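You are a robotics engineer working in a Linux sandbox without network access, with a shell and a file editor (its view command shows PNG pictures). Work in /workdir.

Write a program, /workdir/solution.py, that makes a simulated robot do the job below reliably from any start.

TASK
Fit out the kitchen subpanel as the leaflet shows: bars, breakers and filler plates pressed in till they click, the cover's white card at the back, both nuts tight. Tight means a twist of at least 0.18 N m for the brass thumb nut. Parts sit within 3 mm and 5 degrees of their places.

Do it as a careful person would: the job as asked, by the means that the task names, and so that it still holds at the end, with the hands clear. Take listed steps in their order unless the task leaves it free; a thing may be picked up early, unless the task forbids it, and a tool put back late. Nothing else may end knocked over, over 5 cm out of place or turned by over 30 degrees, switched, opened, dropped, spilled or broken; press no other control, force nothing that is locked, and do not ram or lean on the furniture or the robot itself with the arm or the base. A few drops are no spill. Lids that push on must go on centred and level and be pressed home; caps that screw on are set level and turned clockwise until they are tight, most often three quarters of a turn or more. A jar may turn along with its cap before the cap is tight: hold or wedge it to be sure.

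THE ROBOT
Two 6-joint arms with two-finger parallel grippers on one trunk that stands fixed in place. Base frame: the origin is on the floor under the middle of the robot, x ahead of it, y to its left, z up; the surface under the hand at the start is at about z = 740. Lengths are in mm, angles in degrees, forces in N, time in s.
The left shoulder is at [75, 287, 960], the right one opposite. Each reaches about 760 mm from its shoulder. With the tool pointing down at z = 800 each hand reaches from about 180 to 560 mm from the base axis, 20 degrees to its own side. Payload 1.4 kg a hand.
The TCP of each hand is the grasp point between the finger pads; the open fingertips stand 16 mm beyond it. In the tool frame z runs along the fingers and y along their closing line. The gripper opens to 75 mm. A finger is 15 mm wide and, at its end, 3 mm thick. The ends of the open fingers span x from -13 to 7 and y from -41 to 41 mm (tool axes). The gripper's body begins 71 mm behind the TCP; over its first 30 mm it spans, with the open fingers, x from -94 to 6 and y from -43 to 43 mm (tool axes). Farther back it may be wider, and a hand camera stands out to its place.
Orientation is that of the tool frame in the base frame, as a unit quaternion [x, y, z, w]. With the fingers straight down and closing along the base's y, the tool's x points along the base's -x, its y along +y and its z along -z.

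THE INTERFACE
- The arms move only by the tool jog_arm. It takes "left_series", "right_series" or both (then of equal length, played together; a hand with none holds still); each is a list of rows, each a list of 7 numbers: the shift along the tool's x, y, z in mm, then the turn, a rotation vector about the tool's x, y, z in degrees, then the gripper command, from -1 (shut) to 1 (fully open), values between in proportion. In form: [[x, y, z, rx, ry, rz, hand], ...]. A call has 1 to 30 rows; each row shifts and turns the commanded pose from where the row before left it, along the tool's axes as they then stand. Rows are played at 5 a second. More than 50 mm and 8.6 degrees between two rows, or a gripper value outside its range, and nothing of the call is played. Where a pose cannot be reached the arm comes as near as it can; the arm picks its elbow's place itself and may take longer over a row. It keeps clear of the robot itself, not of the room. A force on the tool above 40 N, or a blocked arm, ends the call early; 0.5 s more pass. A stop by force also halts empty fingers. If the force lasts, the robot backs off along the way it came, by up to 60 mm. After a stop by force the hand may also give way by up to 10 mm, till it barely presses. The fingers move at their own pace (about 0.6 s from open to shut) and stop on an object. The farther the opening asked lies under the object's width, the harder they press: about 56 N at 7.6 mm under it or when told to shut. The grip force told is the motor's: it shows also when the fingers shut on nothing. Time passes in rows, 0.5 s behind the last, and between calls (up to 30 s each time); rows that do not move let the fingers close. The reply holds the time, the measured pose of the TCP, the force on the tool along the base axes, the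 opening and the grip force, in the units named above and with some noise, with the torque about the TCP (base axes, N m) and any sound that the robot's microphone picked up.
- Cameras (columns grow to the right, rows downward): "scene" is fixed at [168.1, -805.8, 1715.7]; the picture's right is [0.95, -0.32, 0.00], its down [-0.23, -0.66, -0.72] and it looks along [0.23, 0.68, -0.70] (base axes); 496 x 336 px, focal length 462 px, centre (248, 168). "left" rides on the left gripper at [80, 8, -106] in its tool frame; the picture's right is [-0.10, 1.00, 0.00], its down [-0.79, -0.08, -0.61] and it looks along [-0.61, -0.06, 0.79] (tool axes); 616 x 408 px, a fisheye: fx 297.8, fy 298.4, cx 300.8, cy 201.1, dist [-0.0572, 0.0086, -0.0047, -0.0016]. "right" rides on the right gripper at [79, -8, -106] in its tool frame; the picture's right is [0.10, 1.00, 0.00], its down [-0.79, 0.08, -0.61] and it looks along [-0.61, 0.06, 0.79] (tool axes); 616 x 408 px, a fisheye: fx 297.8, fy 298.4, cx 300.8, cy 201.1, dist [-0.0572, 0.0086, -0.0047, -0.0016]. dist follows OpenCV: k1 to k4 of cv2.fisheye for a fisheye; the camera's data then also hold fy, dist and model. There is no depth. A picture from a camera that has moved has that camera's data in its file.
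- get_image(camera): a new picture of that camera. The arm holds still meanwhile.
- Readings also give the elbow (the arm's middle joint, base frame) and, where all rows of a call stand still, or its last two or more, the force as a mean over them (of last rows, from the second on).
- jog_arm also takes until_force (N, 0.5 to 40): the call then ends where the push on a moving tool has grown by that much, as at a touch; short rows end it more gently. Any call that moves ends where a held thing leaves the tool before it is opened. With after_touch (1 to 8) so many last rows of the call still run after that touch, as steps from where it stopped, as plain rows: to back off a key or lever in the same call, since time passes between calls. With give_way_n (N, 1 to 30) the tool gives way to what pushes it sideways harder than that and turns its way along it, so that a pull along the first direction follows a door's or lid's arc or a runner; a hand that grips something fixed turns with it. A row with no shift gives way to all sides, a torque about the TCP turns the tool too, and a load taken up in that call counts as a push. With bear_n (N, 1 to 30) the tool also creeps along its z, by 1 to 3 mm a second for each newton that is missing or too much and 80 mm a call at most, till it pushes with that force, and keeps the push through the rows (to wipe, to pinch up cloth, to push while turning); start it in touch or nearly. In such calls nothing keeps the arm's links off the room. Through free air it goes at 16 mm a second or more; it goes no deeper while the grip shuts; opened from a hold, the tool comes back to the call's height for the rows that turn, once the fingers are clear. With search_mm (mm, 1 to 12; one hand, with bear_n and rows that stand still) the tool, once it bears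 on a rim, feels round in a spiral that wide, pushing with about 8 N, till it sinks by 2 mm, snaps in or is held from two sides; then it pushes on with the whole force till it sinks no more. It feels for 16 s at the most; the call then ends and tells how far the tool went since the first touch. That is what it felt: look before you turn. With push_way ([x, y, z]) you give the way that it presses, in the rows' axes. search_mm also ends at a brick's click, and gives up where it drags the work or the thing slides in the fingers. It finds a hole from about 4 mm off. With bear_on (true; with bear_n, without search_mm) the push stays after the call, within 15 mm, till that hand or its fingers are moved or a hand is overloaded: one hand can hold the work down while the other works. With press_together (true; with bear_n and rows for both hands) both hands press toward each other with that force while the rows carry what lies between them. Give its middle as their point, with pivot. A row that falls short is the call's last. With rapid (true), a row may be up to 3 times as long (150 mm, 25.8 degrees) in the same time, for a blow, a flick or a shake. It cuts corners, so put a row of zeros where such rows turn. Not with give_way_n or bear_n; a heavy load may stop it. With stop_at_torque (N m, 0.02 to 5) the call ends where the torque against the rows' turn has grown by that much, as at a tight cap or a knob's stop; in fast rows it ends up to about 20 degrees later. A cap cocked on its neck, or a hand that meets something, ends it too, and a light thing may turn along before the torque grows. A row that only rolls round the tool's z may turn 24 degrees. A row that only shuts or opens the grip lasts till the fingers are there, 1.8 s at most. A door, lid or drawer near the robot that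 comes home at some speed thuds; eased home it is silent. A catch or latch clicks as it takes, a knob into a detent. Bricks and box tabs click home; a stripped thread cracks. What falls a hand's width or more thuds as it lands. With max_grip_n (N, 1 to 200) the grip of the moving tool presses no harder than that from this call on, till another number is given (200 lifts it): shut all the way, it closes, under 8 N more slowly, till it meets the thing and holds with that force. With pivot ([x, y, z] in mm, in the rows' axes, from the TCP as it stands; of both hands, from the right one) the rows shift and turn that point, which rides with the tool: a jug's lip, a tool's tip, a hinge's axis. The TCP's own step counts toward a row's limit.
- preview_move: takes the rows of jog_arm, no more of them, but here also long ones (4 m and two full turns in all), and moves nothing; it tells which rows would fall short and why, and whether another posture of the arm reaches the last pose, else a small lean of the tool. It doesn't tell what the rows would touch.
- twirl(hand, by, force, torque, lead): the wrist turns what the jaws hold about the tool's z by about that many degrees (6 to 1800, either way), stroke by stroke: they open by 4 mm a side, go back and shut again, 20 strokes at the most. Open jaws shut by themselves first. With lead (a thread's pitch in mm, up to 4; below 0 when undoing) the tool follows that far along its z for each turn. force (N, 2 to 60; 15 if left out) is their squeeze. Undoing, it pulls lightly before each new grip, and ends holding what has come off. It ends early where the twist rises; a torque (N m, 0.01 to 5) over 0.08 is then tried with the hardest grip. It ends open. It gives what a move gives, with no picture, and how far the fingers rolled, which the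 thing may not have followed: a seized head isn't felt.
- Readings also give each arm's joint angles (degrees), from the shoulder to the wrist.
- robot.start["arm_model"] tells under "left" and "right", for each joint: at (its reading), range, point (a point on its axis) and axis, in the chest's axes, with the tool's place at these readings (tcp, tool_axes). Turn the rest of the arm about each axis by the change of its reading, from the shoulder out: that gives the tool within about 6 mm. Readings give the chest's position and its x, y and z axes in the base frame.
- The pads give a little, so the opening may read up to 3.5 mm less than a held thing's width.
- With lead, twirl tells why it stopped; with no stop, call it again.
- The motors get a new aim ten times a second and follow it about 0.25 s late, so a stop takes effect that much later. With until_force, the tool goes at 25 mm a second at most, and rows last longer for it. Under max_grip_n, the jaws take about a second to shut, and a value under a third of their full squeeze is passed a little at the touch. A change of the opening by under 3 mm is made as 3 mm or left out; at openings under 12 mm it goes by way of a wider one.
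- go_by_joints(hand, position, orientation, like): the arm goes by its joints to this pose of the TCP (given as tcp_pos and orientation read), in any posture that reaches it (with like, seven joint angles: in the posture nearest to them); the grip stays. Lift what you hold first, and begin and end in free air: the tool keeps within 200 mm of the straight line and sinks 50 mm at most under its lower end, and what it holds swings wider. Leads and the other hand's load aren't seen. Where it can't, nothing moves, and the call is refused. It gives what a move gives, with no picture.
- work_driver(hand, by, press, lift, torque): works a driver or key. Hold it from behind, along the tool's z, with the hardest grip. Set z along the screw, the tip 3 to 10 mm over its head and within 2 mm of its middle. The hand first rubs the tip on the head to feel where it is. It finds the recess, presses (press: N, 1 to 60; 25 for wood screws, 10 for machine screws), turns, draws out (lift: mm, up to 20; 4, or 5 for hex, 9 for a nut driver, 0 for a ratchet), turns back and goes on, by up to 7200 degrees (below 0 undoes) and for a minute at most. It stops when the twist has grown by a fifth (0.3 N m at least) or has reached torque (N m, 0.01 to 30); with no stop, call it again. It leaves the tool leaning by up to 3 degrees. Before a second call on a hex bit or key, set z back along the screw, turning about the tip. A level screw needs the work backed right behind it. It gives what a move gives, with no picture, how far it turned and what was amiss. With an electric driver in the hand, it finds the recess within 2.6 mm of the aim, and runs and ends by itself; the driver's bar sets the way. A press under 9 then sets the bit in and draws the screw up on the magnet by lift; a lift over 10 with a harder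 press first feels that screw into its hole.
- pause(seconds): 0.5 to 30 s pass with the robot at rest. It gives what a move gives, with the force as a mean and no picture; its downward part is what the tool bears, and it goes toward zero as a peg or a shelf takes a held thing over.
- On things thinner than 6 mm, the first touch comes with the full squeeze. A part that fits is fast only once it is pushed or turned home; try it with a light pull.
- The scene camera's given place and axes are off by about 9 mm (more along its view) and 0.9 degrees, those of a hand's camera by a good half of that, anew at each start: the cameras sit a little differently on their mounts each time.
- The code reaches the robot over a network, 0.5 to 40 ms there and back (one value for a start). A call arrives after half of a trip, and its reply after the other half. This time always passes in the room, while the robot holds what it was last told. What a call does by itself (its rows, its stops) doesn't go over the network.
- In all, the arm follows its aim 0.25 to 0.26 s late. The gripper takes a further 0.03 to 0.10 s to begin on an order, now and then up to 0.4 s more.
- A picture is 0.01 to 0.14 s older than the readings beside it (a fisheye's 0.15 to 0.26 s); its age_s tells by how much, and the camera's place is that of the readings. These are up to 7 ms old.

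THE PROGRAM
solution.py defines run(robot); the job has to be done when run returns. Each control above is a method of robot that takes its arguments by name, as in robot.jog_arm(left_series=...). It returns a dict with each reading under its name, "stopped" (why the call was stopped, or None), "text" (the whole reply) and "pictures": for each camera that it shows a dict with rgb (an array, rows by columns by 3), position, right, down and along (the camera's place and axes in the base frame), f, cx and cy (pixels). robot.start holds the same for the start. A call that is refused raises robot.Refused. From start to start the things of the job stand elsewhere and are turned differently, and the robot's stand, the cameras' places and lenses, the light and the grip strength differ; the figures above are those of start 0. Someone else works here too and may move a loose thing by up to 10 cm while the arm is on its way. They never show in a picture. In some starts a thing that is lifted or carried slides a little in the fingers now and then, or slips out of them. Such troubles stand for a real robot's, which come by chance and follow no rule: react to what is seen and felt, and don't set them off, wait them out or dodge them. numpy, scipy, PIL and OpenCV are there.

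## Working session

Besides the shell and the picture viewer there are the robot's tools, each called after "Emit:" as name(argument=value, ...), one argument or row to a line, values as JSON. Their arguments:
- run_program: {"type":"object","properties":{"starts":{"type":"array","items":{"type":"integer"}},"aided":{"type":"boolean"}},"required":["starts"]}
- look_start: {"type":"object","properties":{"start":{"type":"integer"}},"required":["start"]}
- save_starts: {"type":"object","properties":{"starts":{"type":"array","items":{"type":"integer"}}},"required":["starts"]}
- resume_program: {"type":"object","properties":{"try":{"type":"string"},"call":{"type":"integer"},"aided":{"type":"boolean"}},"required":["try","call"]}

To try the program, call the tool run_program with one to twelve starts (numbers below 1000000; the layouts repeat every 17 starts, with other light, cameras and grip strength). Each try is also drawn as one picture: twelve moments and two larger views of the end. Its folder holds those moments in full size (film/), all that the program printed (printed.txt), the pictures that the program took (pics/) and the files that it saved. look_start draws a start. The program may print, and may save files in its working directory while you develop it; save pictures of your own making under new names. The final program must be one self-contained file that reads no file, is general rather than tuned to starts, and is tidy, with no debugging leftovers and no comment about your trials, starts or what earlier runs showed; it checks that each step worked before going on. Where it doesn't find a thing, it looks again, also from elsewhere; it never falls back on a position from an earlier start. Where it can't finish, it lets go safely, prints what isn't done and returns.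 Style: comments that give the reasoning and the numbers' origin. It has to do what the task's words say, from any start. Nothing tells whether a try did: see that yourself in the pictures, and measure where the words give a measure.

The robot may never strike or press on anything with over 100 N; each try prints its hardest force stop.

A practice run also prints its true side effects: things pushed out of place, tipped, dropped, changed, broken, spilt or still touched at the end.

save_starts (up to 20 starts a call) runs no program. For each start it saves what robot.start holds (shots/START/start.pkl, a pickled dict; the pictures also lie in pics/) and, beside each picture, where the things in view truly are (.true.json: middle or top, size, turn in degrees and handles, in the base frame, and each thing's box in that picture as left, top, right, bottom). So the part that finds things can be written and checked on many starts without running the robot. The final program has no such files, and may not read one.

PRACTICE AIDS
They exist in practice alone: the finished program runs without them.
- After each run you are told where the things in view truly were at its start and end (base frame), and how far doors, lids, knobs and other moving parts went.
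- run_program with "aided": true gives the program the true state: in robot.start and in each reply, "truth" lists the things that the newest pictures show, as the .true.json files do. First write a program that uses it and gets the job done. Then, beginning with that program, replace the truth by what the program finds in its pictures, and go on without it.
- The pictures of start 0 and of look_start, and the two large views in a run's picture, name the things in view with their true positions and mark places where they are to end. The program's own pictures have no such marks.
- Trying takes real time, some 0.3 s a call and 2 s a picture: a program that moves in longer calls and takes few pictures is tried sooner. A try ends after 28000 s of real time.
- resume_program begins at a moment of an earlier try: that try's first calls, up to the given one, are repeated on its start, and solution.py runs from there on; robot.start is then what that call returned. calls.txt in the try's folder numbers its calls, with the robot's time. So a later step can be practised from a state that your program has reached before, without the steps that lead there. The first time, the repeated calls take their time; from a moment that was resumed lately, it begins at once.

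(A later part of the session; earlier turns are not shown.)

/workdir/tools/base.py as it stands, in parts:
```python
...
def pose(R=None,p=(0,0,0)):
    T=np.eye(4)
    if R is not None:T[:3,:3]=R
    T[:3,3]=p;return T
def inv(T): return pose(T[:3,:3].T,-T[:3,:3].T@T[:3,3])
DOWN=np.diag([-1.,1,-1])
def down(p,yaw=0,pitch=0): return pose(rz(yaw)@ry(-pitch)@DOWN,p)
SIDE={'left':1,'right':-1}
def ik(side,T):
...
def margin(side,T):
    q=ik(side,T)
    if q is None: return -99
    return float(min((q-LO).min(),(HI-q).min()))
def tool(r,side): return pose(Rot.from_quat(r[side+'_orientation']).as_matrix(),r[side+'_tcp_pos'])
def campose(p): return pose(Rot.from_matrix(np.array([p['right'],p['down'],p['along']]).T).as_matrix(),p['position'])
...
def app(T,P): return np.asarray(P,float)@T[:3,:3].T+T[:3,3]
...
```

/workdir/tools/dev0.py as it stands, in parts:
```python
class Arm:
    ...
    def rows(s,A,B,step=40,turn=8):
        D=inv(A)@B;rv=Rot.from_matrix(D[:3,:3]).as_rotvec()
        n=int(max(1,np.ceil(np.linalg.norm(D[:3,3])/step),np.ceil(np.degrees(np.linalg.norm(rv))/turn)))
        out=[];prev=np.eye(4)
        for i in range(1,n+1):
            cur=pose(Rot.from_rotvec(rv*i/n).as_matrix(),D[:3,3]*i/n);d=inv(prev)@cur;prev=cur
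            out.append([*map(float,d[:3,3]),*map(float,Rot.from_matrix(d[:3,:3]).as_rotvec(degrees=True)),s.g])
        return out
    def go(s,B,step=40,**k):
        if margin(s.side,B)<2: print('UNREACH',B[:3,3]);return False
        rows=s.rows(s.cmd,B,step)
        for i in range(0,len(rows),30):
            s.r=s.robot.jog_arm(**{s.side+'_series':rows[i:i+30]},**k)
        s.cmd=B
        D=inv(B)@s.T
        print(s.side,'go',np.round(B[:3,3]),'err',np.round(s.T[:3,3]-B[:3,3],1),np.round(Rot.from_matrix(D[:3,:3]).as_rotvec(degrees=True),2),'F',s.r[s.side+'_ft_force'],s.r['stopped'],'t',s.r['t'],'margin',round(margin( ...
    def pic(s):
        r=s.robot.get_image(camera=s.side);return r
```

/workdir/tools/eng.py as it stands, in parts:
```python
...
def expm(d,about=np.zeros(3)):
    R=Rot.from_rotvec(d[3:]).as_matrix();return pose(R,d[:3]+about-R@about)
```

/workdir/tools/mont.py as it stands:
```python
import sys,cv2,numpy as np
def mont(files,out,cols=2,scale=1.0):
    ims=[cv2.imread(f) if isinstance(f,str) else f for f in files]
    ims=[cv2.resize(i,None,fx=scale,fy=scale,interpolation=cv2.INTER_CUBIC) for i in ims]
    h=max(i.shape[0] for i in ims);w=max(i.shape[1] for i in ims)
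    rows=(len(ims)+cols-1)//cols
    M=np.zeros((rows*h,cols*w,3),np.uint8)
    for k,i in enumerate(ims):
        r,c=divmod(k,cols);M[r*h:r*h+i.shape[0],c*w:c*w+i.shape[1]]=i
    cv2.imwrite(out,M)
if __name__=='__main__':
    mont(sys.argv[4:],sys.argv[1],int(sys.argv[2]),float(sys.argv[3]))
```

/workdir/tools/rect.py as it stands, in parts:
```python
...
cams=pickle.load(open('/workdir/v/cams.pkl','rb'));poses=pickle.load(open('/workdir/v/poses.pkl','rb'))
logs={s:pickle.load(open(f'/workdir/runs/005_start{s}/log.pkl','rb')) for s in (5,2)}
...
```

View /workdir/v/a.png

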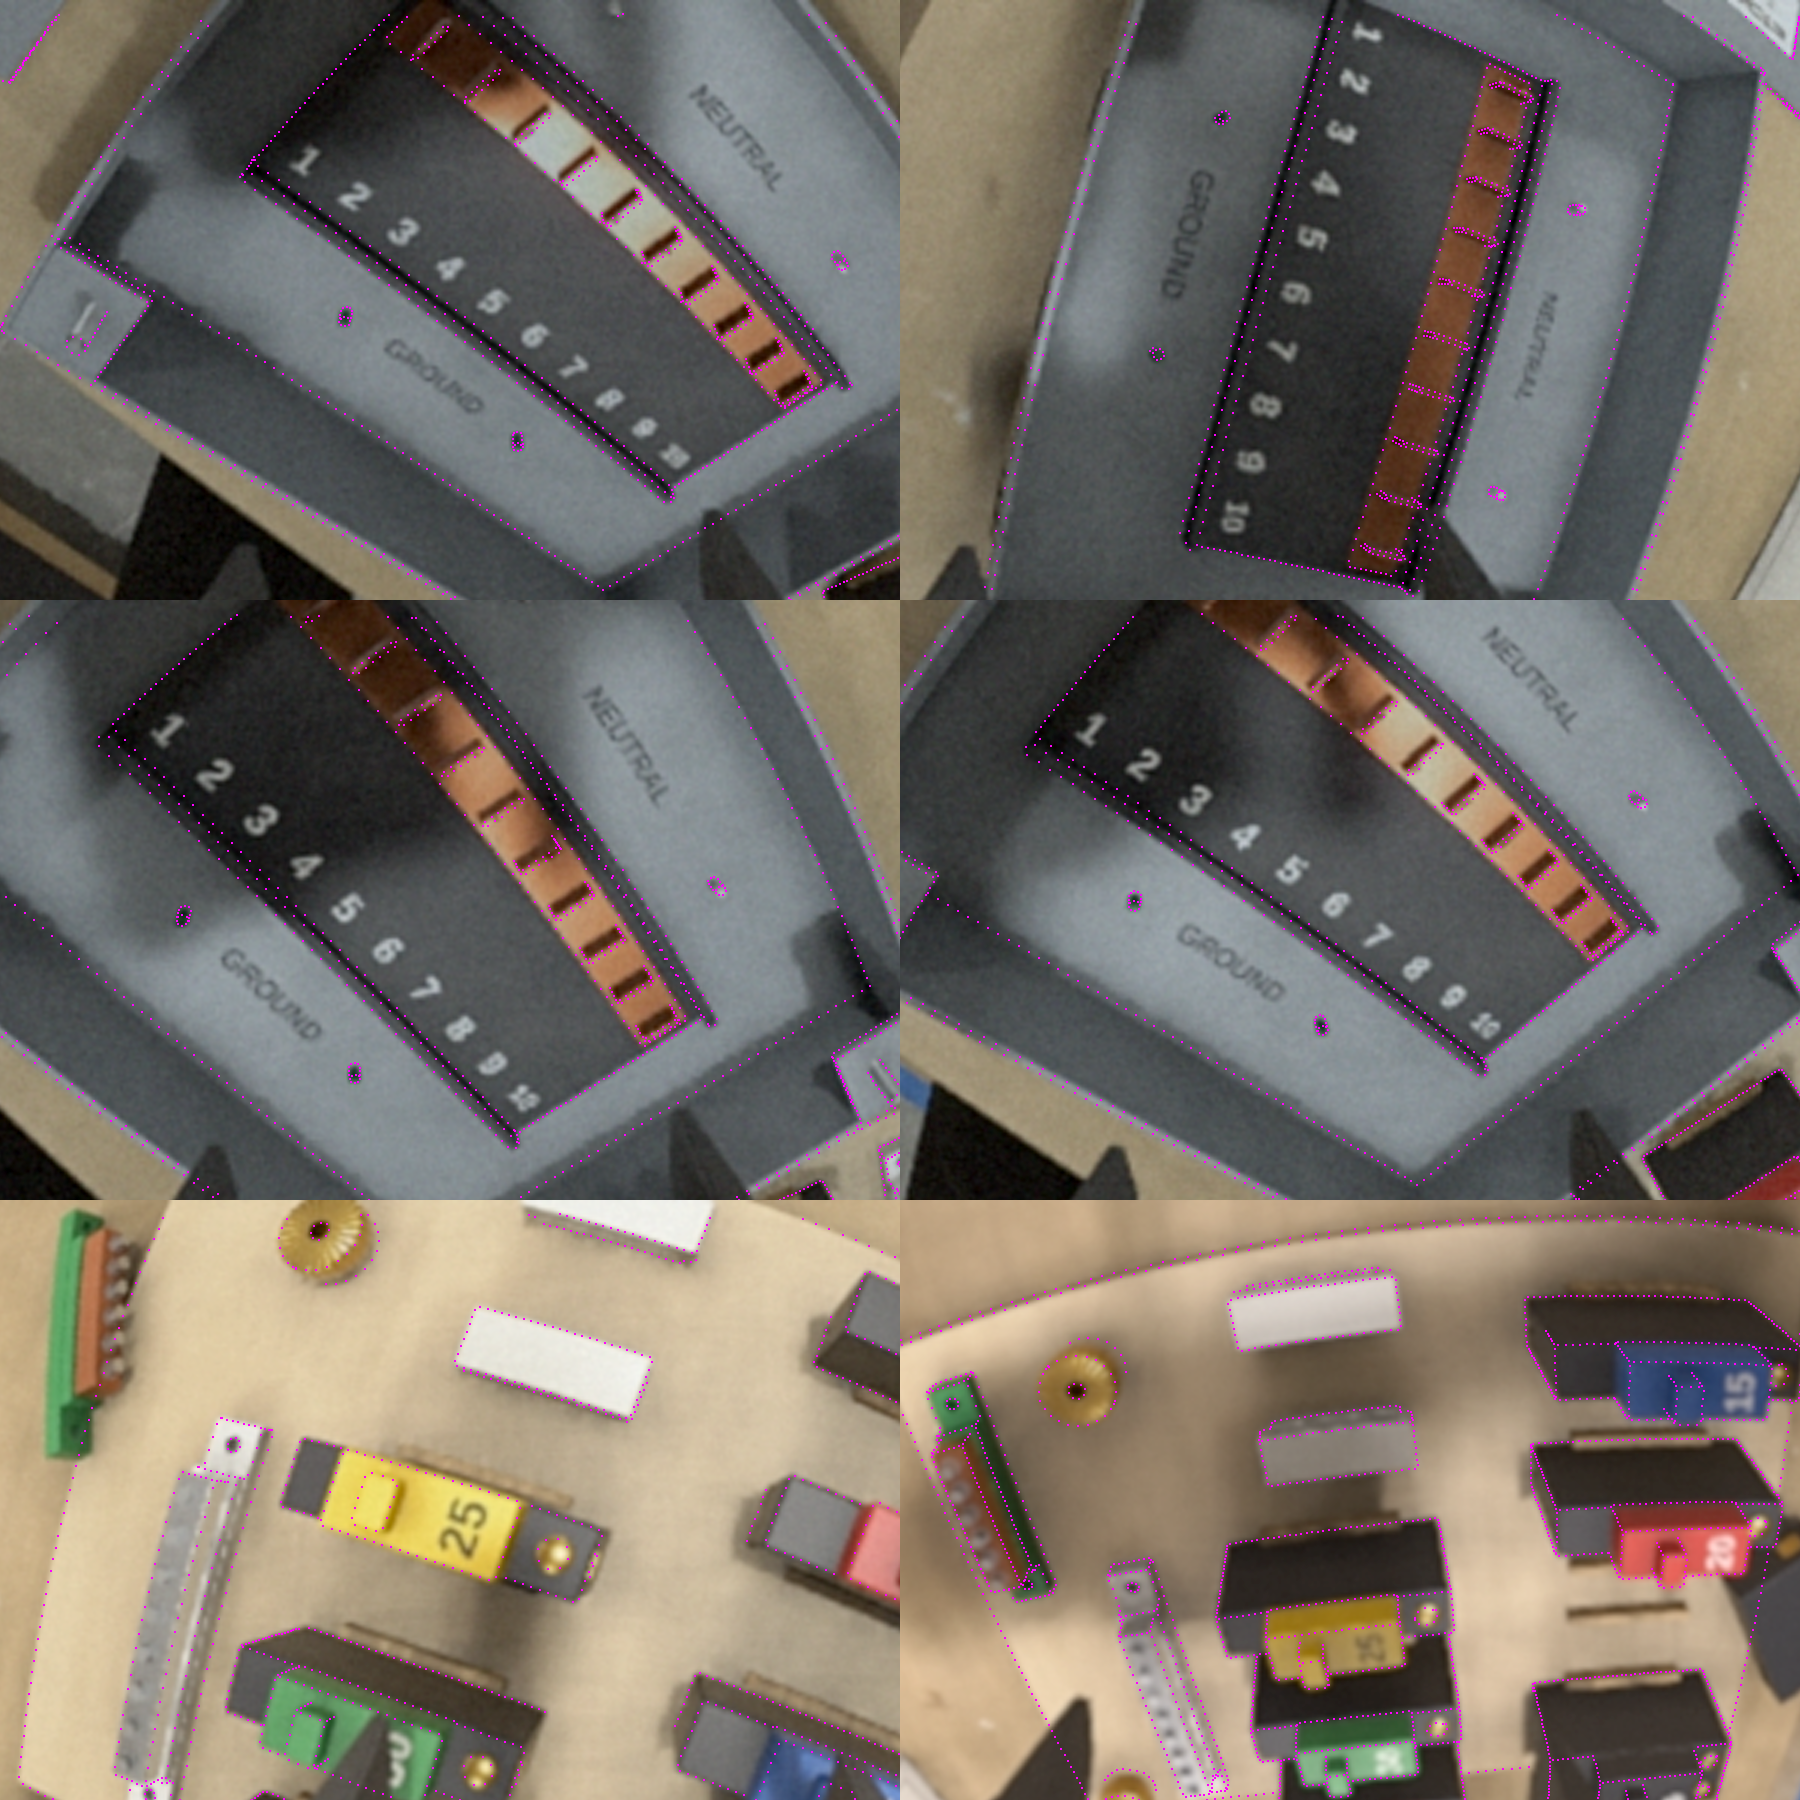

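```bash
cd /workdir; cat > tools/armfit.py <<'E'
from rect import *
from scipy.optimize import least_squares
np.set_printoptions(suppress=True,precision=2,linewidth=170)
Q0=np.array([0,0,90,90,90,0.])
def chain(side,q):
    s=SIDE[side];pts=np.array([[60,0,0],[80,0,0],[80,0,264],[325,0,324],[325,0,250],[325,0,250.]])+[0,300*s,960]
    ax=np.array([[0,0,-s],[0,1,0],[0,1,0],[0,1,0],[s,0,0],[0,0,s]],float)
    T=np.eye(4);P=[];A=[];Ts=[]
    for p,a,d in zip(pts,ax,q-Q0):
        P.append(app(T,p));A.append(T[:3,:3]@a);T=T@expm(np.r_[0,0,0,a*np.radians(d)],p);Ts.append(T)
    return T@pose(DOWN,[281,300*s,1043.7]),np.array(P),np.array(A),Ts
def grav(side,q):
    T,P,A,Ts=chain(side,q)
    ms=[(1,(P[1]+P[2])/2,1.2),(2,(P[2]+P[3])/2,1.0),(3,P[3],.35),(4,P[4],.35),(5,app(T,[-40,0,-110]),.7)]
    return np.array([sum(A[j]@np.cross(c-P[j],[0,0,-9.81*m])/1000 for k,c,m in ms if k>=j) for j in range(6)])
def logm(T): return np.r_[T[:3,3],Rot.from_matrix(T[:3,:3]).as_rotvec(degrees=True)]
if __name__=='__main__':
  for s,side in ((5,'left'),(5,'right'),(2,'right')):
    ks=[k for k,e in enumerate(logs[s]) if e['side']==side]
    X=[];Qs=[];Cs=[];Qc=[]
    for k in ks:
        e=logs[s][k];T=tool(e['r'],side);X.append(logm(inv(T)@campose(e['pic'])))
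    X=np.array(X);print('mount as given',X.mean(0),X.std(0));Xm=X.mean(0);Mo=pose(Rot.from_rotvec(Xm[3:],degrees=True).as_matrix(),Xm[:3])
    for k in ks:
        e=logs[s][k];Qs.append(np.delete(ik(side,campose(e['pic'])@inv(Mo)),2));Cs.append(cams[s,k]);Qc.append(np.delete(ik(side,e['cmd']),2))
    Qs=np.array(Qs);Qc=np.array(Qc);G=np.array([grav(side,q) for q in Qs]);Dir=np.sign(np.diff(Qs,axis=0,prepend=Qs[:1]))
    if side=='left': print('cmd-q\n',np.hstack([(Qc-Qs),Dir,G])[:14])
    def model(x,i,mode):
        q=Qs[i]+x[:6]
        if 'g' in mode: q=q+x[12:18]*G[i]
        if 'b' in mode: q=q+x[18:24]*np.tanh(G[i]/.05)
        if 'd' in mode: q=q+x[24:30]*Dir[i]
        if 's' in mode: q=q+x[36:42]*(Qs[i]-Qs.mean(0))/57
        T=chain(side,q)[0]@Mo@expm(np.r_[x[6:9],np.radians(x[9:12])])
        if 'B' in mode: T=expm(np.r_[x[30:33],np.radians(x[33:36])],np.array([60,300*SIDE[side],920]))@T
        return T
    for mode in ('','g','gb','gd','gB','gs','gbdBs'):
        def f(x): return np.r_[np.concatenate([logm(inv(model(x,i,mode))@Cs[i])*[1,1,1,4,4,4] for i in range(len(ks))]),x*np.r_[[.1]*6,[.1]*3,[.6]*3,[.3]*18,[.1]*3,[.3]*9]]
        r=least_squares(f,np.zeros(42),loss='soft_l1');R=r.fun[:-42].reshape(-1,6)/[1,1,1,4,4,4]
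        print(s,side,mode.ljust(6),'rms',1.48*np.median(np.abs(R),0),'|',*[np.round(r.x[a:a+6],2) for a in range(0,42,6) if np.abs(r.x[a:a+6]).max()>1e-3])
E
cd tools; OMP_NUM_THREADS=1 python3 armfit.py
```

```text
mount as given [  79.6     7.64 -105.85  -28.42  -31.34   91.81] [0.33 0.5  0.21 0.07 0.07 0.06]
cmd-q
 [[ 0.17  0.43 -0.11 -0.04 -0.24  0.18  0.    0.    0.    0.    0.    0.    0.    6.12  4.53 -0.02  0.06  0.  ]
 [-0.16  0.68 -0.76  0.31 -0.2   0.29  1.    1.   -1.    1.    1.    1.    0.   10.1   4.37 -0.28  0.04 -0.  ]
 [ 0.1   0.05 -0.38  0.16  0.25 -0.15  1.   -1.    1.   -1.    1.   -1.    0.    6.5   4.63  0.06 -0.1   0.01]
 [-0.12  1.2  -1.73  0.6   0.4   0.18  1.    1.   -1.    1.    1.    1.    0.    8.97  4.33 -0.26 -0.1   0.01]
 [-0.38 -0.   -0.56  0.53 -0.12 -0.36 -1.   -1.    1.   -1.   -1.   -1.    0.    5.44  4.63  0.23  0.02  0.  ]
 [-0.07  0.42 -0.5   0.09 -0.05 -0.03  1.    1.   -1.    1.    1.    1.    0.    7.87  4.62 -0.06 -0.04  0.  ]
 [ 0.18  0.16 -0.24 -0.01 -0.36  0.36 -1.    1.    1.    1.   -1.    1.    0.    8.15  4.4  -0.21  0.09  0.  ]
 [-0.28  0.33 -0.44 -0.06  0.25 -0.17  1.   -1.    1.   -1.    1.    1.    0.    5.72  4.66  0.11 -0.09 -0.  ]
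 [ 0.08  0.36 -0.3   0.01  0.11  0.15 -1.   -1.    1.   -1.   -1.   -1.    0.    4.58  4.71  0.24  0.05  0.01]
 [-0.11  0.08  0.07 -0.16 -0.4   0.07 -1.    1.   -1.    1.   -1.    1.    0.    6.05  4.64  0.06  0.09 -0.  ]
 [ 0.25  0.13 -0.02 -0.17  0.06  0.08  1.    1.   -1.    1.    1.   -1.    0.    7.56  4.53 -0.14 -0.02 -0.  ]
 [ 0.3  -0.14  0.04 -0.26  0.26 -0.01  1.   -1.    1.   -1.    1.   -1.    0.    6.84  4.34 -0.06 -0.08 -0.  ]
 [-0.14 -0.27  0.23 -0.14 -0.17  0.27 -1.    1.   -1.    1.   -1.    1.    0.    8.13  4.68 -0.01  0.06 -0.  ]
 [ 0.23  0.07 -0.18 -0.2   0.38  0.14  1.   -1.    1.   -1.    1.   -1.    0.    5.16  4.2   0.06 -0.09  0.  ]]
5 left        rms [3.51 3.58 1.56 0.35 0.27 0.67] | [-0.71  1.93 -2.06  2.49 -0.29 -0.69] [ 0.82 -2.27 -5.21  0.13 -0.32 -0.3 ]
5 left g      rms [3.81 3.2  1.57 0.25 0.33 0.41] | [-0.71  2.63 -2.72  2.65 -0.35 -0.68] [ 0.81 -2.66 -5.11  0.23 -0.23 -0.23] [ 0.   -0.08  0.11  1.14  1.9   1.76]
5 left gb     rms [3.22 3.19 1.51 0.22 0.21 0.48] | [-0.71  2.2  -3.08  2.89 -0.32 -0.68] [ 0.83 -3.39 -4.02  0.2  -0.31 -0.29] [-0.   -0.07  0.21 -0.63 -0.04  0.1 ] [ 0.    0.24 -0.33  0.38  0.16  2.42]
5 left gd     rms [2.22 3.7  1.16 0.2  0.25 0.2 ] | [-0.66  3.03 -4.63  2.19 -0.35 -0.61] [ 1.4  -1.56 -7.74  0.26 -0.21 -0.26] [-0.   -0.1   0.57  0.27  1.08  0.17] [-0.26  0.08  0.15 -0.13 -0.11 -0.32]
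5 left gB     rms [0.68 0.96 0.27 0.24 0.39 0.46] | [-0.37 -0.4   1.25  1.71 -0.4  -0.45] [ 1.69 -3.52 -2.5   0.17 -0.22 -0.3 ] [ 0.    0.03 -0.02  1.74  3.25  1.34] [12.6  -1.48  2.63  0.03 -0.26  0.04]
5 left gs     rms [2.45 1.46 0.67 0.31 0.45 0.65] | [-0.68  2.02 -7.3   3.   -0.38 -0.8 ] [ 1.23 -2.73 -4.32  0.22 -0.16 -0.2 ] [ 0.    0.03  0.98 -1.22  1.1   0.29] [-1.54  0.15  1.67 -0.18 -0.39 -0.13]
5 left gbdBs  rms [0.83 0.88 0.53 0.19 0.25 0.23] | [-0.29  0.4   0.06  2.38 -0.47 -0.33] [ 1.57 -3.46 -3.07  0.1  -0.24 -0.31] [-0.   -0.09  0.09  0.5   0.45  0.03] [ 0.    0.04  0.01  0.1  -0.13  0.61] [-0.11 -0.05 -0.02 -0.1  -0.11 -0.26] [12.62 -0.85 -0.82  0.14 -0.21  0.03] [ 0.08  0.91 -0.16 -0.45 -1.3  -0.12]
mount as given [  79.39   -8.03 -105.61  -30.56  -27.71   81.15] [0.54 0.3  0.29 0.08 0.08 0.06]
5 right        rms [3.08 2.29 1.45 0.29 0.46 0.59] | [-0.33  0.96 -2.17  3.04  0.69  1.33] [-1.12 -5.16 -0.53  0.26 -0.24 -0.04]
5 right g      rms [2.86 2.13 1.33 0.21 0.38 0.67] | [-0.34  1.44 -1.22  3.22  0.67  1.26] [-0.97 -5.7  -0.53  0.25 -0.23 -0.05] [ 0.   -0.05 -0.27  1.17  1.06  0.84]
5 right gb     rms [2.96 2.13 1.29 0.18 0.35 0.66] | [-0.35  1.35 -0.77  3.28  0.67  1.25] [-1.1  -5.82 -0.47  0.24 -0.24 -0.05] [-0.   -0.05 -0.36  0.63  0.37  0.06] [-0.    0.15 -0.09  0.15  0.08  1.32]
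5 right gd     rms [2.88 1.17 1.09 0.19 0.33 0.27] | [-0.37  1.49 -1.31  2.91  0.71  1.32] [-1.34 -3.97 -1.33  0.2  -0.25 -0.04] [-0.   -0.03 -0.2   0.92  0.6   0.25] [-0.31 -0.11 -0.07 -0.04 -0.09 -0.26]
5 right gB     rms [1.57 1.11 0.76 0.18 0.54 0.69] | [0.21 0.14 0.26 2.59 0.5  1.83] [-1.17 -5.51 -1.42  0.17 -0.25 -0.03] [ 0.    0.02 -0.17  1.39  2.05  1.1 ] [ 8.37 -0.87 -0.35  0.04 -0.47  0.02]
5 right gs     rms [1.33 1.41 1.31 0.25 0.34 0.42] | [-0.49 -1.19 -1.24  2.99  0.65  1.21] [-0.43 -4.68 -1.51  0.24 -0.29 -0.14] [-0.    0.3  -0.26  1.73  0.76 -0.41] [-1.73 -1.61  1.    1.02 -0.37 -0.05]
5 right gbdBs  rms [1.   0.47 0.62 0.21 0.15 0.28] | [ 0.17 -1.17 -0.27  3.29  0.49  1.85] [-1.14 -4.19 -2.16  0.07 -0.29 -0.06] [-0.    0.23 -0.19  0.24 -0.27  0.01] [-0.   -0.13 -0.03  0.17  0.42  0.13] [-0.17 -0.01 -0.03 -0.04 -0.09 -0.41] [ 7.8  -1.21 -4.2   0.11 -0.58  0.02] [-0.44 -1.38  0.07 -0.51  0.65  0.07]
mount as given [  79.75   -8.1  -105.56  -30.53  -27.69   81.14] [0.41 0.37 0.18 0.07 0.06 0.05]
2 right        rms [2.78 1.43 1.01 0.38 0.51 0.57] | [ 0.58  1.13 -1.55  1.6   1.37 -4.62] [ 5.04 -0.69 -2.89 -0.14  0.36 -0.21]
2 right g      rms [1.96 1.04 1.1  0.31 0.55 0.42] | [ 0.6   1.33 -0.29  2.08  1.37 -4.54] [ 4.97 -2.37 -1.49 -0.29  0.37 -0.19] [ 0.   -0.02 -0.38  1.55  1.86  0.3 ]
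2 right gb     rms [1.87 1.   1.09 0.28 0.55 0.55] | [ 0.6   1.17 -0.28  2.18  1.38 -4.51] [ 4.91 -2.63 -1.28 -0.29  0.39 -0.18] [-0.   -0.02 -0.39  0.84  0.16  0.04] [-0.    0.13 -0.03  0.19  0.17  0.76]
2 right gd     rms [2.14 0.78 0.74 0.28 0.3  0.25] | [ 0.64  1.57 -1.15  1.97  1.36 -4.45] [ 4.92 -1.34 -2.25 -0.33  0.42 -0.16] [-0.   -0.02 -0.21  1.13  1.75  0.08] [-0.24 -0.04  0.07 -0.01 -0.06 -0.46]
2 right gB     rms [1.52 0.94 0.75 0.22 0.5  0.41] | [ 0.51  0.96 -1.31 -0.04  1.13 -4.56] [ 5.27 -3.59 -0.52 -0.33  0.36 -0.22] [ 0.   -0.02  0.48  0.92  3.01  0.36] [ 5.77  3.03  9.3   0.   -0.45  0.06]
2 right gs     rms [2.03 0.77 0.57 0.28 0.27 0.4 ] | [ 0.53  0.74 -2.86  2.34  1.36 -4.43] [ 5.24 -2.87 -1.77 -0.28  0.4  -0.18] [-0.    0.09  0.07  1.2   1.63  0.39] [-1.4  -0.22  0.78  0.28 -0.15 -0.47]
2 right gbdBs  rms [0.87 0.6  0.48 0.2  0.15 0.14] | [ 0.48  0.8  -1.36  1.29  1.28 -4.5 ] [ 5.24 -2.13 -2.32 -0.29  0.44 -0.16] [-0.    0.    0.2   0.16  0.88  0.02] [ 0.    0.09 -0.15  0.11  0.27  0.45] [-0.17 -0.07 -0.02 -0.02 -0.02 -0.38] [ 4.29  2.89  1.96  0.12 -0.31  0.05] [-0.43  0.28  0.22 -0.33  0.41 -0.2 ]
```

```bash
cd /workdir/tools; cat > armfit2.py <<'E'
from armfit import *
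def chain2(side,q,L):
    s=SIDE[side];seg=np.array([[60,300*s,960],[20,0,0],[0,0,264],[245,0,60],[0,0,-74],[0,0,0],[-44,0,-166.3]],float)+L.reshape(7,3)
    ax=np.array([[0,0,-s],[0,1,0],[0,1,0],[0,1,0],[s,0,0],[0,0,s]],float)
    T=np.eye(4)
    for p,a,d in zip(seg,ax,q-Q0): T=T@pose(Rot.from_rotvec(a*np.radians(d)).as_matrix(),p)
    return T@pose(DOWN,seg[6])
for s,side in ((5,'left'),(5,'right'),(2,'right')):
    ks=[k for k,e in enumerate(logs[s]) if e['side']==side]
    X=np.array([logm(inv(tool(logs[s][k]['r'],side))@campose(logs[s][k]['pic'])) for k in ks]);Xm=X.mean(0);Mo=pose(Rot.from_rotvec(Xm[3:],degrees=True).as_matrix(),Xm[:3])
    Qs=np.array([np.delete(ik(side,campose(logs[s][k]['pic'])@inv(Mo)),2) for k in ks]);Cs=[cams[s,k] for k in ks]
    Qr=np.array([np.delete(logs[s][k]['r'][side+'_joint angles'],2) for k in ks]);print('joint reading - ik',(Qr-Qs).mean(0),(Qr-Qs).std(0))
    G=np.array([grav(side,q) for q in Qs])
    Qc=[np.delete(ik(side,logs[s][k]['cmd']),2) for k in ks];Dir=[np.zeros(6)]
    for a,b in zip(ks[:-1],ks[1:]):
        A,B=logs[s][a]['cmd'],logs[s][b]['cmd'];D=inv(A)@B;st=Dir[-1].copy();prev=np.delete(ik(side,A),2)
        for t in np.linspace(0,1,30):
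            q=np.delete(ik(side,A@pose(Rot.from_rotvec(Rot.from_matrix(D[:3,:3]).as_rotvec()*t).as_matrix(),D[:3,3]*t)),2);st=np.clip(st+(q-prev)/.6,-1,1);prev=q
        Dir.append(st)
    Dir=np.array(Dir);F=pose(None,[0,-40,170])
    def model(x,i,mode):
        q=Qs[i]+x[:6]+x[12:18]*G[i]+x[24:30]*Dir[i]
        L=np.zeros(21);L[:3]=x[30:33]
        if 'b' in mode: q=q+x[18:24]*np.tanh(G[i]/.05)
        if 'L' in mode: L[3:18]=x[42:57]
        if 's' in mode: q=q+x[36:42]*(Qs[i]-Qs.mean(0))/57
        T=chain2(side,q,L)@Mo@expm(np.r_[x[6:9],np.radians(x[9:12])])
        if 'B' in mode: T=expm(np.r_[0,0,0,np.radians(x[33:36])],np.array([60,300*SIDE[side],920]))@T
        return T
    for mode in ('','b','L','s','B','bLsB'):
        def f(x): return np.r_[np.concatenate([logm(inv(model(x,i,mode)@F)@Cs[i]@F)*[2,2,1,4,4,4] for i in range(len(ks))]),x*np.r_[[.3]*6,[.2]*3,[1.5]*3,[2]*18,[.1]*3,[1]*9,[.3]*15]]
        r=least_squares(f,np.zeros(57),loss='soft_l1');R=r.fun[:-57].reshape(-1,6)/[2,2,1,4,4,4]
        print(s,side,mode.ljust(6),'cost %.0f'%r.cost,1.48*np.median(np.abs(R),0),'|',*[np.round(r.x[a:a+6],2) for a in range(0,57,6) if np.abs(r.x[a:a+6]).max()>1e-3])
        if mode=='' and s==2: print(R)
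E
OMP_NUM_THREADS=1 python3 armfit2.py
```

```text
joint reading - ik [-0.02  0.06 -0.09 -0.02 -0.02 -0.04] [0.06 0.08 0.09 0.07 0.05 0.06]
5 left        cost 63 [0.62 0.77 0.79 0.28 0.34 0.3 ] | [-0.14 -0.35  1.06  1.71 -0.32 -0.09] [ 1.94 -2.79 -3.51  0.17 -0.26 -0.3 ] [-0.    0.02 -0.01  0.9   0.44  0.  ] [-0.1  -0.14 -0.16 -0.2  -0.1  -0.37] [12.52 -0.06  1.87  0.    0.    0.  ]
5 left b      cost 61 [0.71 0.54 0.63 0.24 0.31 0.3 ] | [-0.14 -0.52  0.64  1.94 -0.34 -0.1 ] [ 1.87 -3.73 -2.27  0.19 -0.28 -0.32] [-0.    0.03  0.04  0.61 -0.01  0.  ] [-0.   -0.01  0.01  0.11  0.19  0.07] [-0.1  -0.12 -0.13 -0.19 -0.05 -0.37] [12.66  0.08  2.31  0.    0.    0.  ]
5 left L      cost 61 [0.67 0.68 0.66 0.27 0.31 0.29] | [-0.22  1.27 -0.23  2.04 -0.34 -0.15] [ 1.84 -2.25 -4.    0.2  -0.23 -0.27] [ 0.   -0.07 -0.02  0.51  0.36  0.  ] [-0.11 -0.11 -0.15 -0.22 -0.09 -0.36] [12.72 -0.1  -1.65  0.   -0.    0.  ] [-3.44  0.09 -0.18  0.31  0.09  1.14] [-0.07  0.09  0.45 -1.08  0.09  1.1 ] [-1.08 -0.72  0.55]
5 left s      cost 59 [0.55 0.58 0.63 0.24 0.25 0.27] | [-0.15  0.17 -0.01  2.26 -0.36 -0.13] [ 1.91 -3.58 -2.5   0.16 -0.24 -0.29] [ 0.   -0.07  0.12  0.37  0.02  0.01] [-0.11 -0.12 -0.15 -0.19 -0.05 -0.27] [12.49  0.02  0.5  -0.    0.   -0.  ] [-0.01  0.76  0.03 -0.64 -0.92 -0.14]
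5 left B      cost 61 [0.68 0.44 0.8  0.29 0.3  0.26] | [-0.2  -0.23  0.71  1.69 -0.47 -0.16] [ 1.94 -2.9  -3.65  0.1  -0.24 -0.29] [0.   0.04 0.06 0.94 0.53 0.01] [-0.1  -0.13 -0.12 -0.17 -0.1  -0.37] [12.43 -0.19  1.88  0.13 -0.26  0.02]
5 left bLsB   cost 54 [0.55 0.35 0.62 0.22 0.28 0.23] | [-0.18  0.74 -1.3   2.54 -0.56 -0.17] [ 1.83 -3.66 -2.61  0.17 -0.23 -0.27] [-0.   -0.03  0.18  0.25  0.    0.01] [-0.    0.02 -0.03  0.05  0.13  0.11] [-0.11 -0.09 -0.1  -0.17 -0.05 -0.28] [13.03 -0.35 -1.6   0.19 -0.22  0.02] [ 0.09  0.71  0.39 -0.25 -0.4  -0.14] [-0.76  0.09 -0.18  0.42  0.09  0.2 ] [-0.34  0.09  0.69 -1.85  0.09  1.29] [-1.85  0.05  0.01]
joint reading - ik [ 0.05  0.01 -0.01  0.01  0.05  0.05] [0.06 0.1  0.12 0.07 0.04 0.05]
5 right        cost 67 [0.75 0.55 0.72 0.19 0.33 0.27] | [ 0.46 -0.46  0.49  2.99  0.72  2.12] [-1.29 -3.21 -3.68  0.12 -0.21  0.  ] [-0.    0.02 -0.24  1.3   0.25  0.02] [-0.2  -0.   -0.07 -0.09 -0.06 -0.4 ] [ 9.55 -1.69 -5.13  0.    0.    0.  ]
5 right b      cost 63 [0.47 0.63 0.8  0.19 0.33 0.29] | [ 0.48 -0.4   0.65  3.17  0.71  2.14] [-1.21 -3.58 -3.46  0.12 -0.2   0.01] [ 0.    0.02 -0.31  0.67 -0.04  0.01] [-0.   -0.01  0.01  0.17  0.14  0.21] [-0.19 -0.   -0.06 -0.1   0.01 -0.4 ] [ 9.69 -1.88 -5.24  0.    0.    0.  ]
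5 right L      cost 62 [0.65 0.55 0.76 0.19 0.29 0.28] | [0.43 0.47 0.54 2.35 0.74 2.09] [-1.28 -2.89 -3.81  0.16 -0.2   0.01] [ 0.   -0.03 -0.24  1.07  0.3   0.02] [-0.19  0.   -0.06 -0.08 -0.07 -0.41] [10.27 -0.68 -2.58 -0.    0.   -0.  ] [-0.46 -0.29 -0.28 -0.01 -0.29 -1.49] [-0.81 -0.29  0.13 -0.61 -0.29  1.2 ] [-0.61  0.94  0.39]
5 right s      cost 63 [0.65 0.51 0.86 0.21 0.26 0.29] | [0.38 0.2  0.05 2.93 0.72 2.04] [-1.24 -2.89 -3.95  0.13 -0.21 -0.  ] [ 0.   -0.04 -0.19  0.76  0.06  0.01] [-0.17 -0.01 -0.07 -0.08 -0.03 -0.37] [ 8.32 -1.83 -5.11  0.    0.    0.  ] [-0.46 -0.07 -0.28 -0.52 -0.3   0.03]
5 right B      cost 65 [0.73 0.46 0.67 0.2  0.25 0.27] | [0.35 0.04 0.23 2.93 0.59 2.06] [-1.3  -3.58 -3.39  0.07 -0.21  0.  ] [-0.    0.03 -0.19  1.31  0.52  0.01] [-0.19 -0.01 -0.06 -0.09 -0.11 -0.42] [ 9.52 -1.45 -4.53  0.09 -0.49  0.03]
5 right bLsB   cost 54 [0.42 0.48 0.73 0.17 0.24 0.31] | [0.36 1.02 0.26 2.78 0.45 2.07] [-1.18 -3.65 -3.12  0.12 -0.22 -0.01] [ 0.   -0.04 -0.29  0.37  0.05  0.  ] [-0.    0.02  0.01  0.24  0.21  0.03] [-0.16 -0.03 -0.05 -0.08 -0.03 -0.4 ] [ 8.77 -1.73 -3.57 -0.06 -0.48  0.03] [-0.35  0.19  0.09  0.05  0.11  0.04] [ 1.42 -0.06 -0.38  0.15 -0.06 -0.66] [-0.95 -0.06  0.21 -1.11 -0.06  1.2 ] [-1.11 -0.37  0.13]
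joint reading - ik [ 0.08  0.01 -0.03 -0.02  0.04  0.06] [0.05 0.05 0.08 0.07 0.04 0.05]
2 right        cost 72 [0.54 0.37 0.75 0.23 0.23 0.26] | [ 0.48  0.11 -0.04  0.52  1.37 -4.69] [ 5.58 -1.5  -2.75 -0.34  0.34 -0.08] [0.   0.   0.15 0.92 0.18 0.02] [-0.15 -0.04 -0.05  0.01 -0.17 -0.53] [6.23 4.44 3.69 0.   0.   0.  ]
[[-2.11  0.74 -0.28  0.37  0.4  -0.08]
 [ 0.06  0.56  0.67 -0.23  0.26  0.33]
 [ 0.86 -0.34  1.41  0.39  0.07 -0.62]
 [ 0.26  0.48 -0.09 -0.17  0.17 -0.26]
 [-0.27  0.05 -1.02  0.32  0.35  0.2 ]
 [ 0.4  -0.04 -0.16  0.01 -0.26  0.02]
 [ 0.1   0.06  0.29  0.12 -0.1  -0.14]
 [-1.01 -0.15 -0.76 -0.06 -0.08 -0.33]
 [ 3.55 -0.92  7.31  0.79 -3.09  0.01]
 [ 0.19 -0.45  0.38 -0.45 -0.12 -0.17]
 [-0.17  0.15 -0.53  0.2  -0.07 -0.01]
 [ 0.18 -0.45 -0.71 -0.1   0.16 -0.07]
 [-0.06 -0.09 -0.97  0.21  0.06  0.16]
 [-0.63  0.23  0.31 -0.27  0.16  0.07]
 [ 0.52 -0.14 -0.77  0.1   0.05 -0.17]
 [-0.79 -0.1  -0.52  0.04 -0.19  0.72]
 [ 0.58 -0.   -0.   -0.01 -0.18  0.19]
 [-0.35  0.42  0.63 -0.47  0.22 -0.31]
 [-0.15  0.63  0.5  -0.15 -0.13  0.26]
 [-0.39 -0.04  0.33  0.13 -0.38  0.04]
 [-0.23 -0.43  0.3  -0.09  0.11 -0.02]
 [ 0.74  0.14  0.23 -0.11  0.11  0.19]
 [ 0.52 -0.85 -0.53 -0.07 -0.02  0.29]
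 [-0.35  0.27 -0.08 -0.16 -0.15 -0.18]]
2 right b      cost 70 [0.54 0.49 0.62 0.23 0.27 0.23] | [ 0.48  0.09 -0.08  0.6   1.38 -4.67] [ 5.58 -2.17 -2.1  -0.35  0.35 -0.07] [0.   0.01 0.15 0.43 0.01 0.01] [ 0.    0.   -0.    0.14  0.07  0.26] [-0.14 -0.05 -0.05 -0.01 -0.16 -0.52] [6.27 4.52 4.37 0.   0.   0.  ]
2 right L      cost 71 [0.55 0.48 0.6  0.2  0.24 0.24] | [ 0.41  0.44 -0.4   0.65  1.38 -4.75] [ 5.55 -1.52 -2.58 -0.33  0.36 -0.07] [-0.   -0.02  0.17  0.82  0.17  0.02] [-0.15 -0.05 -0.05  0.   -0.17 -0.53] [ 6.98  4.51  2.03  0.   -0.   -0.  ] [-1.11  0.31  0.22  0.18  0.31  0.03] [-0.66  0.31  0.08 -0.02  0.31  0.54] [-0.02 -0.43  0.41]
2 right s      cost 68 [0.59 0.5  0.69 0.17 0.17 0.24] | [ 0.45  0.31 -0.94  1.17  1.37 -4.71] [ 5.54 -1.63 -2.61 -0.34  0.35 -0.07] [0.   0.   0.17 0.29 0.08 0.02] [-0.13 -0.04 -0.04  0.02 -0.14 -0.43] [4.69 3.73 1.47 0.   0.   0.  ] [-0.41 -0.07 -0.04 -0.73 -0.24 -0.17]
2 right B      cost 71 [0.48 0.37 0.78 0.22 0.23 0.27] | [ 0.4   0.61 -0.59  0.43  1.25 -4.73] [ 5.51 -1.5  -2.77 -0.35  0.37 -0.06] [ 0.   -0.01  0.27  0.83  0.27  0.01] [-0.15 -0.04 -0.05  0.01 -0.18 -0.54] [ 6.04  4.4   4.11  0.02 -0.32  0.04]
2 right bLsB   cost 64 [0.47 0.51 0.67 0.18 0.15 0.22] | [ 0.35  0.55 -0.82  0.87  1.25 -4.75] [ 5.54 -2.79 -1.53 -0.32  0.38 -0.06] [0.   0.01 0.21 0.08 0.02 0.01] [-0.    0.01 -0.02  0.12  0.21  0.17] [-0.13 -0.06 -0.06 -0.01 -0.15 -0.42] [ 4.03  3.41  1.78  0.08 -0.38  0.03] [-0.49 -0.27 -0.12 -0.41  0.32 -0.18] [0.6  0.28 0.19 0.29 0.28 0.92] [0.13 0.28 0.42 0.   0.28 1.21] [ 0.   -1.   -0.15]
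```

```bash
cd /workdir
cat tools/base.py tools/dev0.py > solution.py; cat >> solution.py <<'E'
import builtins
def print(*a): builtins.print(*a,file=open('log.txt','a'))
CAM={'left':np.array([80,8,-106]),'right':np.array([80,-8,-106])}
def run(robot):
    log=[]
    np.set_printoptions(suppress=True,precision=2,linewidth=170)
    L=Arm(robot,'left');R=Arm(robot,'right')
    def snap(a,tag):
        p=a.pic();log.append(dict(tag=tag,side=a.side,r={k:v for k,v in a.r.items() if k!='pictures'},pic=p['pictures'][a.side]))
    def grip(a,g):
        a.g=g;a.r=robot.jog_arm(**{a.side+'_series':[[0,0,0,0,0,0,g]]*3});print('grip',g,a.r[a.side+'_grip_width'],a.r[a.side+'_grip_force'],a.r['t'])
    L.go(down([400,480,900]));L.go(down([470,590,800],60,20))
    R.go(down([400,-330,930]));R.go(down([520,-380,830],0,15))
    for a in (L,R):
        for g in (1,.5,0,-.5,-1):
            grip(a,g);snap(a,'own')
        grip(a,1)
    # small steps
    L.go(down([400,450,900]));L.go(down([420,400,880]))
    for ax in range(3):
        for d in [.5]*8+[-.5]*12+[2,2,-1,-1]:
            B=L.cmd.copy();B[ax,3]+=d;rows=L.rows(L.cmd,B);L.r=robot.jog_arm(left_series=rows);L.cmd=B
            print('step',ax,d,L.T[:3,3]-B[:3,3],np.delete(ik('left',L.T)-ik('left',B),2),L.r['left_ft_force'])
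    R.go(down([400,-330,930]))
    R.go(down([380,-170,960],75,65))
    for yaw in (0,-90,-150,60):
        L.go(down([400,60,940],yaw,0));snap(R,'side%d'%yaw);log[-1]['r']={k:v for k,v in L.r.items() if k!='pictures'}
    pickle.dump(log,open('log.pkl','wb'))
E
python3 - <<'E'
import sys;sys.path.insert(0,'/workdir/tools')
from base import *
print(margin('right',down([380,-170,960],75,65)),margin('right',down([520,-380,830],0,15)),margin('left',down([470,590,800],60,20)),[margin('left',down([400,60,940],y,0)) for y in (0,-90,-150,60)])
E
```

```text
27.138649590631644 43.505798686242116 49.06400944187074 [5.0782977018683795, 7.299795631679729, 8.953135819800565, 12.235490091740957]
```

Emit:
run_program(
  starts=[5],
)

```text
start 5: the program ran to its end; ended at 94 s after 110 calls; force stops 0; side effects: none; picture: runs/006_start5/film.png
truly, at the start (base frame, mm): subpanel enclosure middle [364.0, 141.0, 775.0], turned -82.0 degrees; subpanel cover middle [406.0, 430.0, 753.0], turned -176.0 degrees; black double breaker middle [295.0, -77.0, 782.0], turned -90.0 degrees; red single breaker middle [405.0, -67.0, 782.0], turned -90.0 degrees; red single breaker middle [295.0, -200.0, 782.0], turned -90.0 degrees; yellow single breaker middle [405.0, -173.0, 782.0], turned -90.0 degrees; blue single breaker middle [295.0, -145.0, 782.0], turned -90.0 degrees; green single breaker middle [405.0, -120.0, 782.0], turned -90.0 degrees; blue single breaker middle [295.0, -255.0, 782.0], turned -90.0 degrees; white neutral bar middle [480.0, -118.0, 761.0], turned -90.0 degrees; green ground bar middle [555.0, -204.0, 755.0], turned -63.0 degrees; white filler plate middle [397.0, -220.0, 756.0], turned -90.0 degrees; white filler plate middle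 [397.0, -270.0, 756.0], turned -90.0 degrees; brass thumb nut middle [474.0, -241.0, 757.0], turned -116.0 degrees; brass thumb nut middle [540.0, -18.0, 748.0], turned -45.0 degrees; breaker carrier middle [390.0, -165.0, 748.0], turned -90.0 degrees
truly, at the end (base frame, mm): subpanel enclosure middle [364.0, 141.0, 775.0], turned -82.0 degrees; subpanel cover middle [406.0, 430.0, 753.0], turned -176.0 degrees; black double breaker middle [295.0, -77.0, 782.0], turned -90.0 degrees; red single breaker middle [405.0, -67.0, 782.0], turned -90.0 degrees; red single breaker middle [295.0, -200.0, 782.0], turned -90.0 degrees; yellow single breaker middle [405.0, -173.0, 782.0], turned -90.0 degrees; blue single breaker middle [295.0, -145.0, 782.0], turned -90.0 degrees; green single breaker middle [405.0, -120.0, 782.0], turned -90.0 degrees; blue single breaker middle [295.0, -255.0, 782.0], turned -90.0 degrees; white neutral bar middle [480.0, -118.0, 761.0], turned -90.0 degrees; green ground bar middle [555.0, -204.0, 755.0], turned -63.0 degrees; white filler plate middle [397.0, -270.0, 756.0], turned -90.0 degrees; brass thumb nut middle [540.0, -18.0, 748.0], turned -45.0 degrees; breaker carrier middle [390.0, -165.0, 748.0], turned -90.0 degrees; subpanel leaflet middle [696.0, 162.0, 873.0], turned -97.0 degrees
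```

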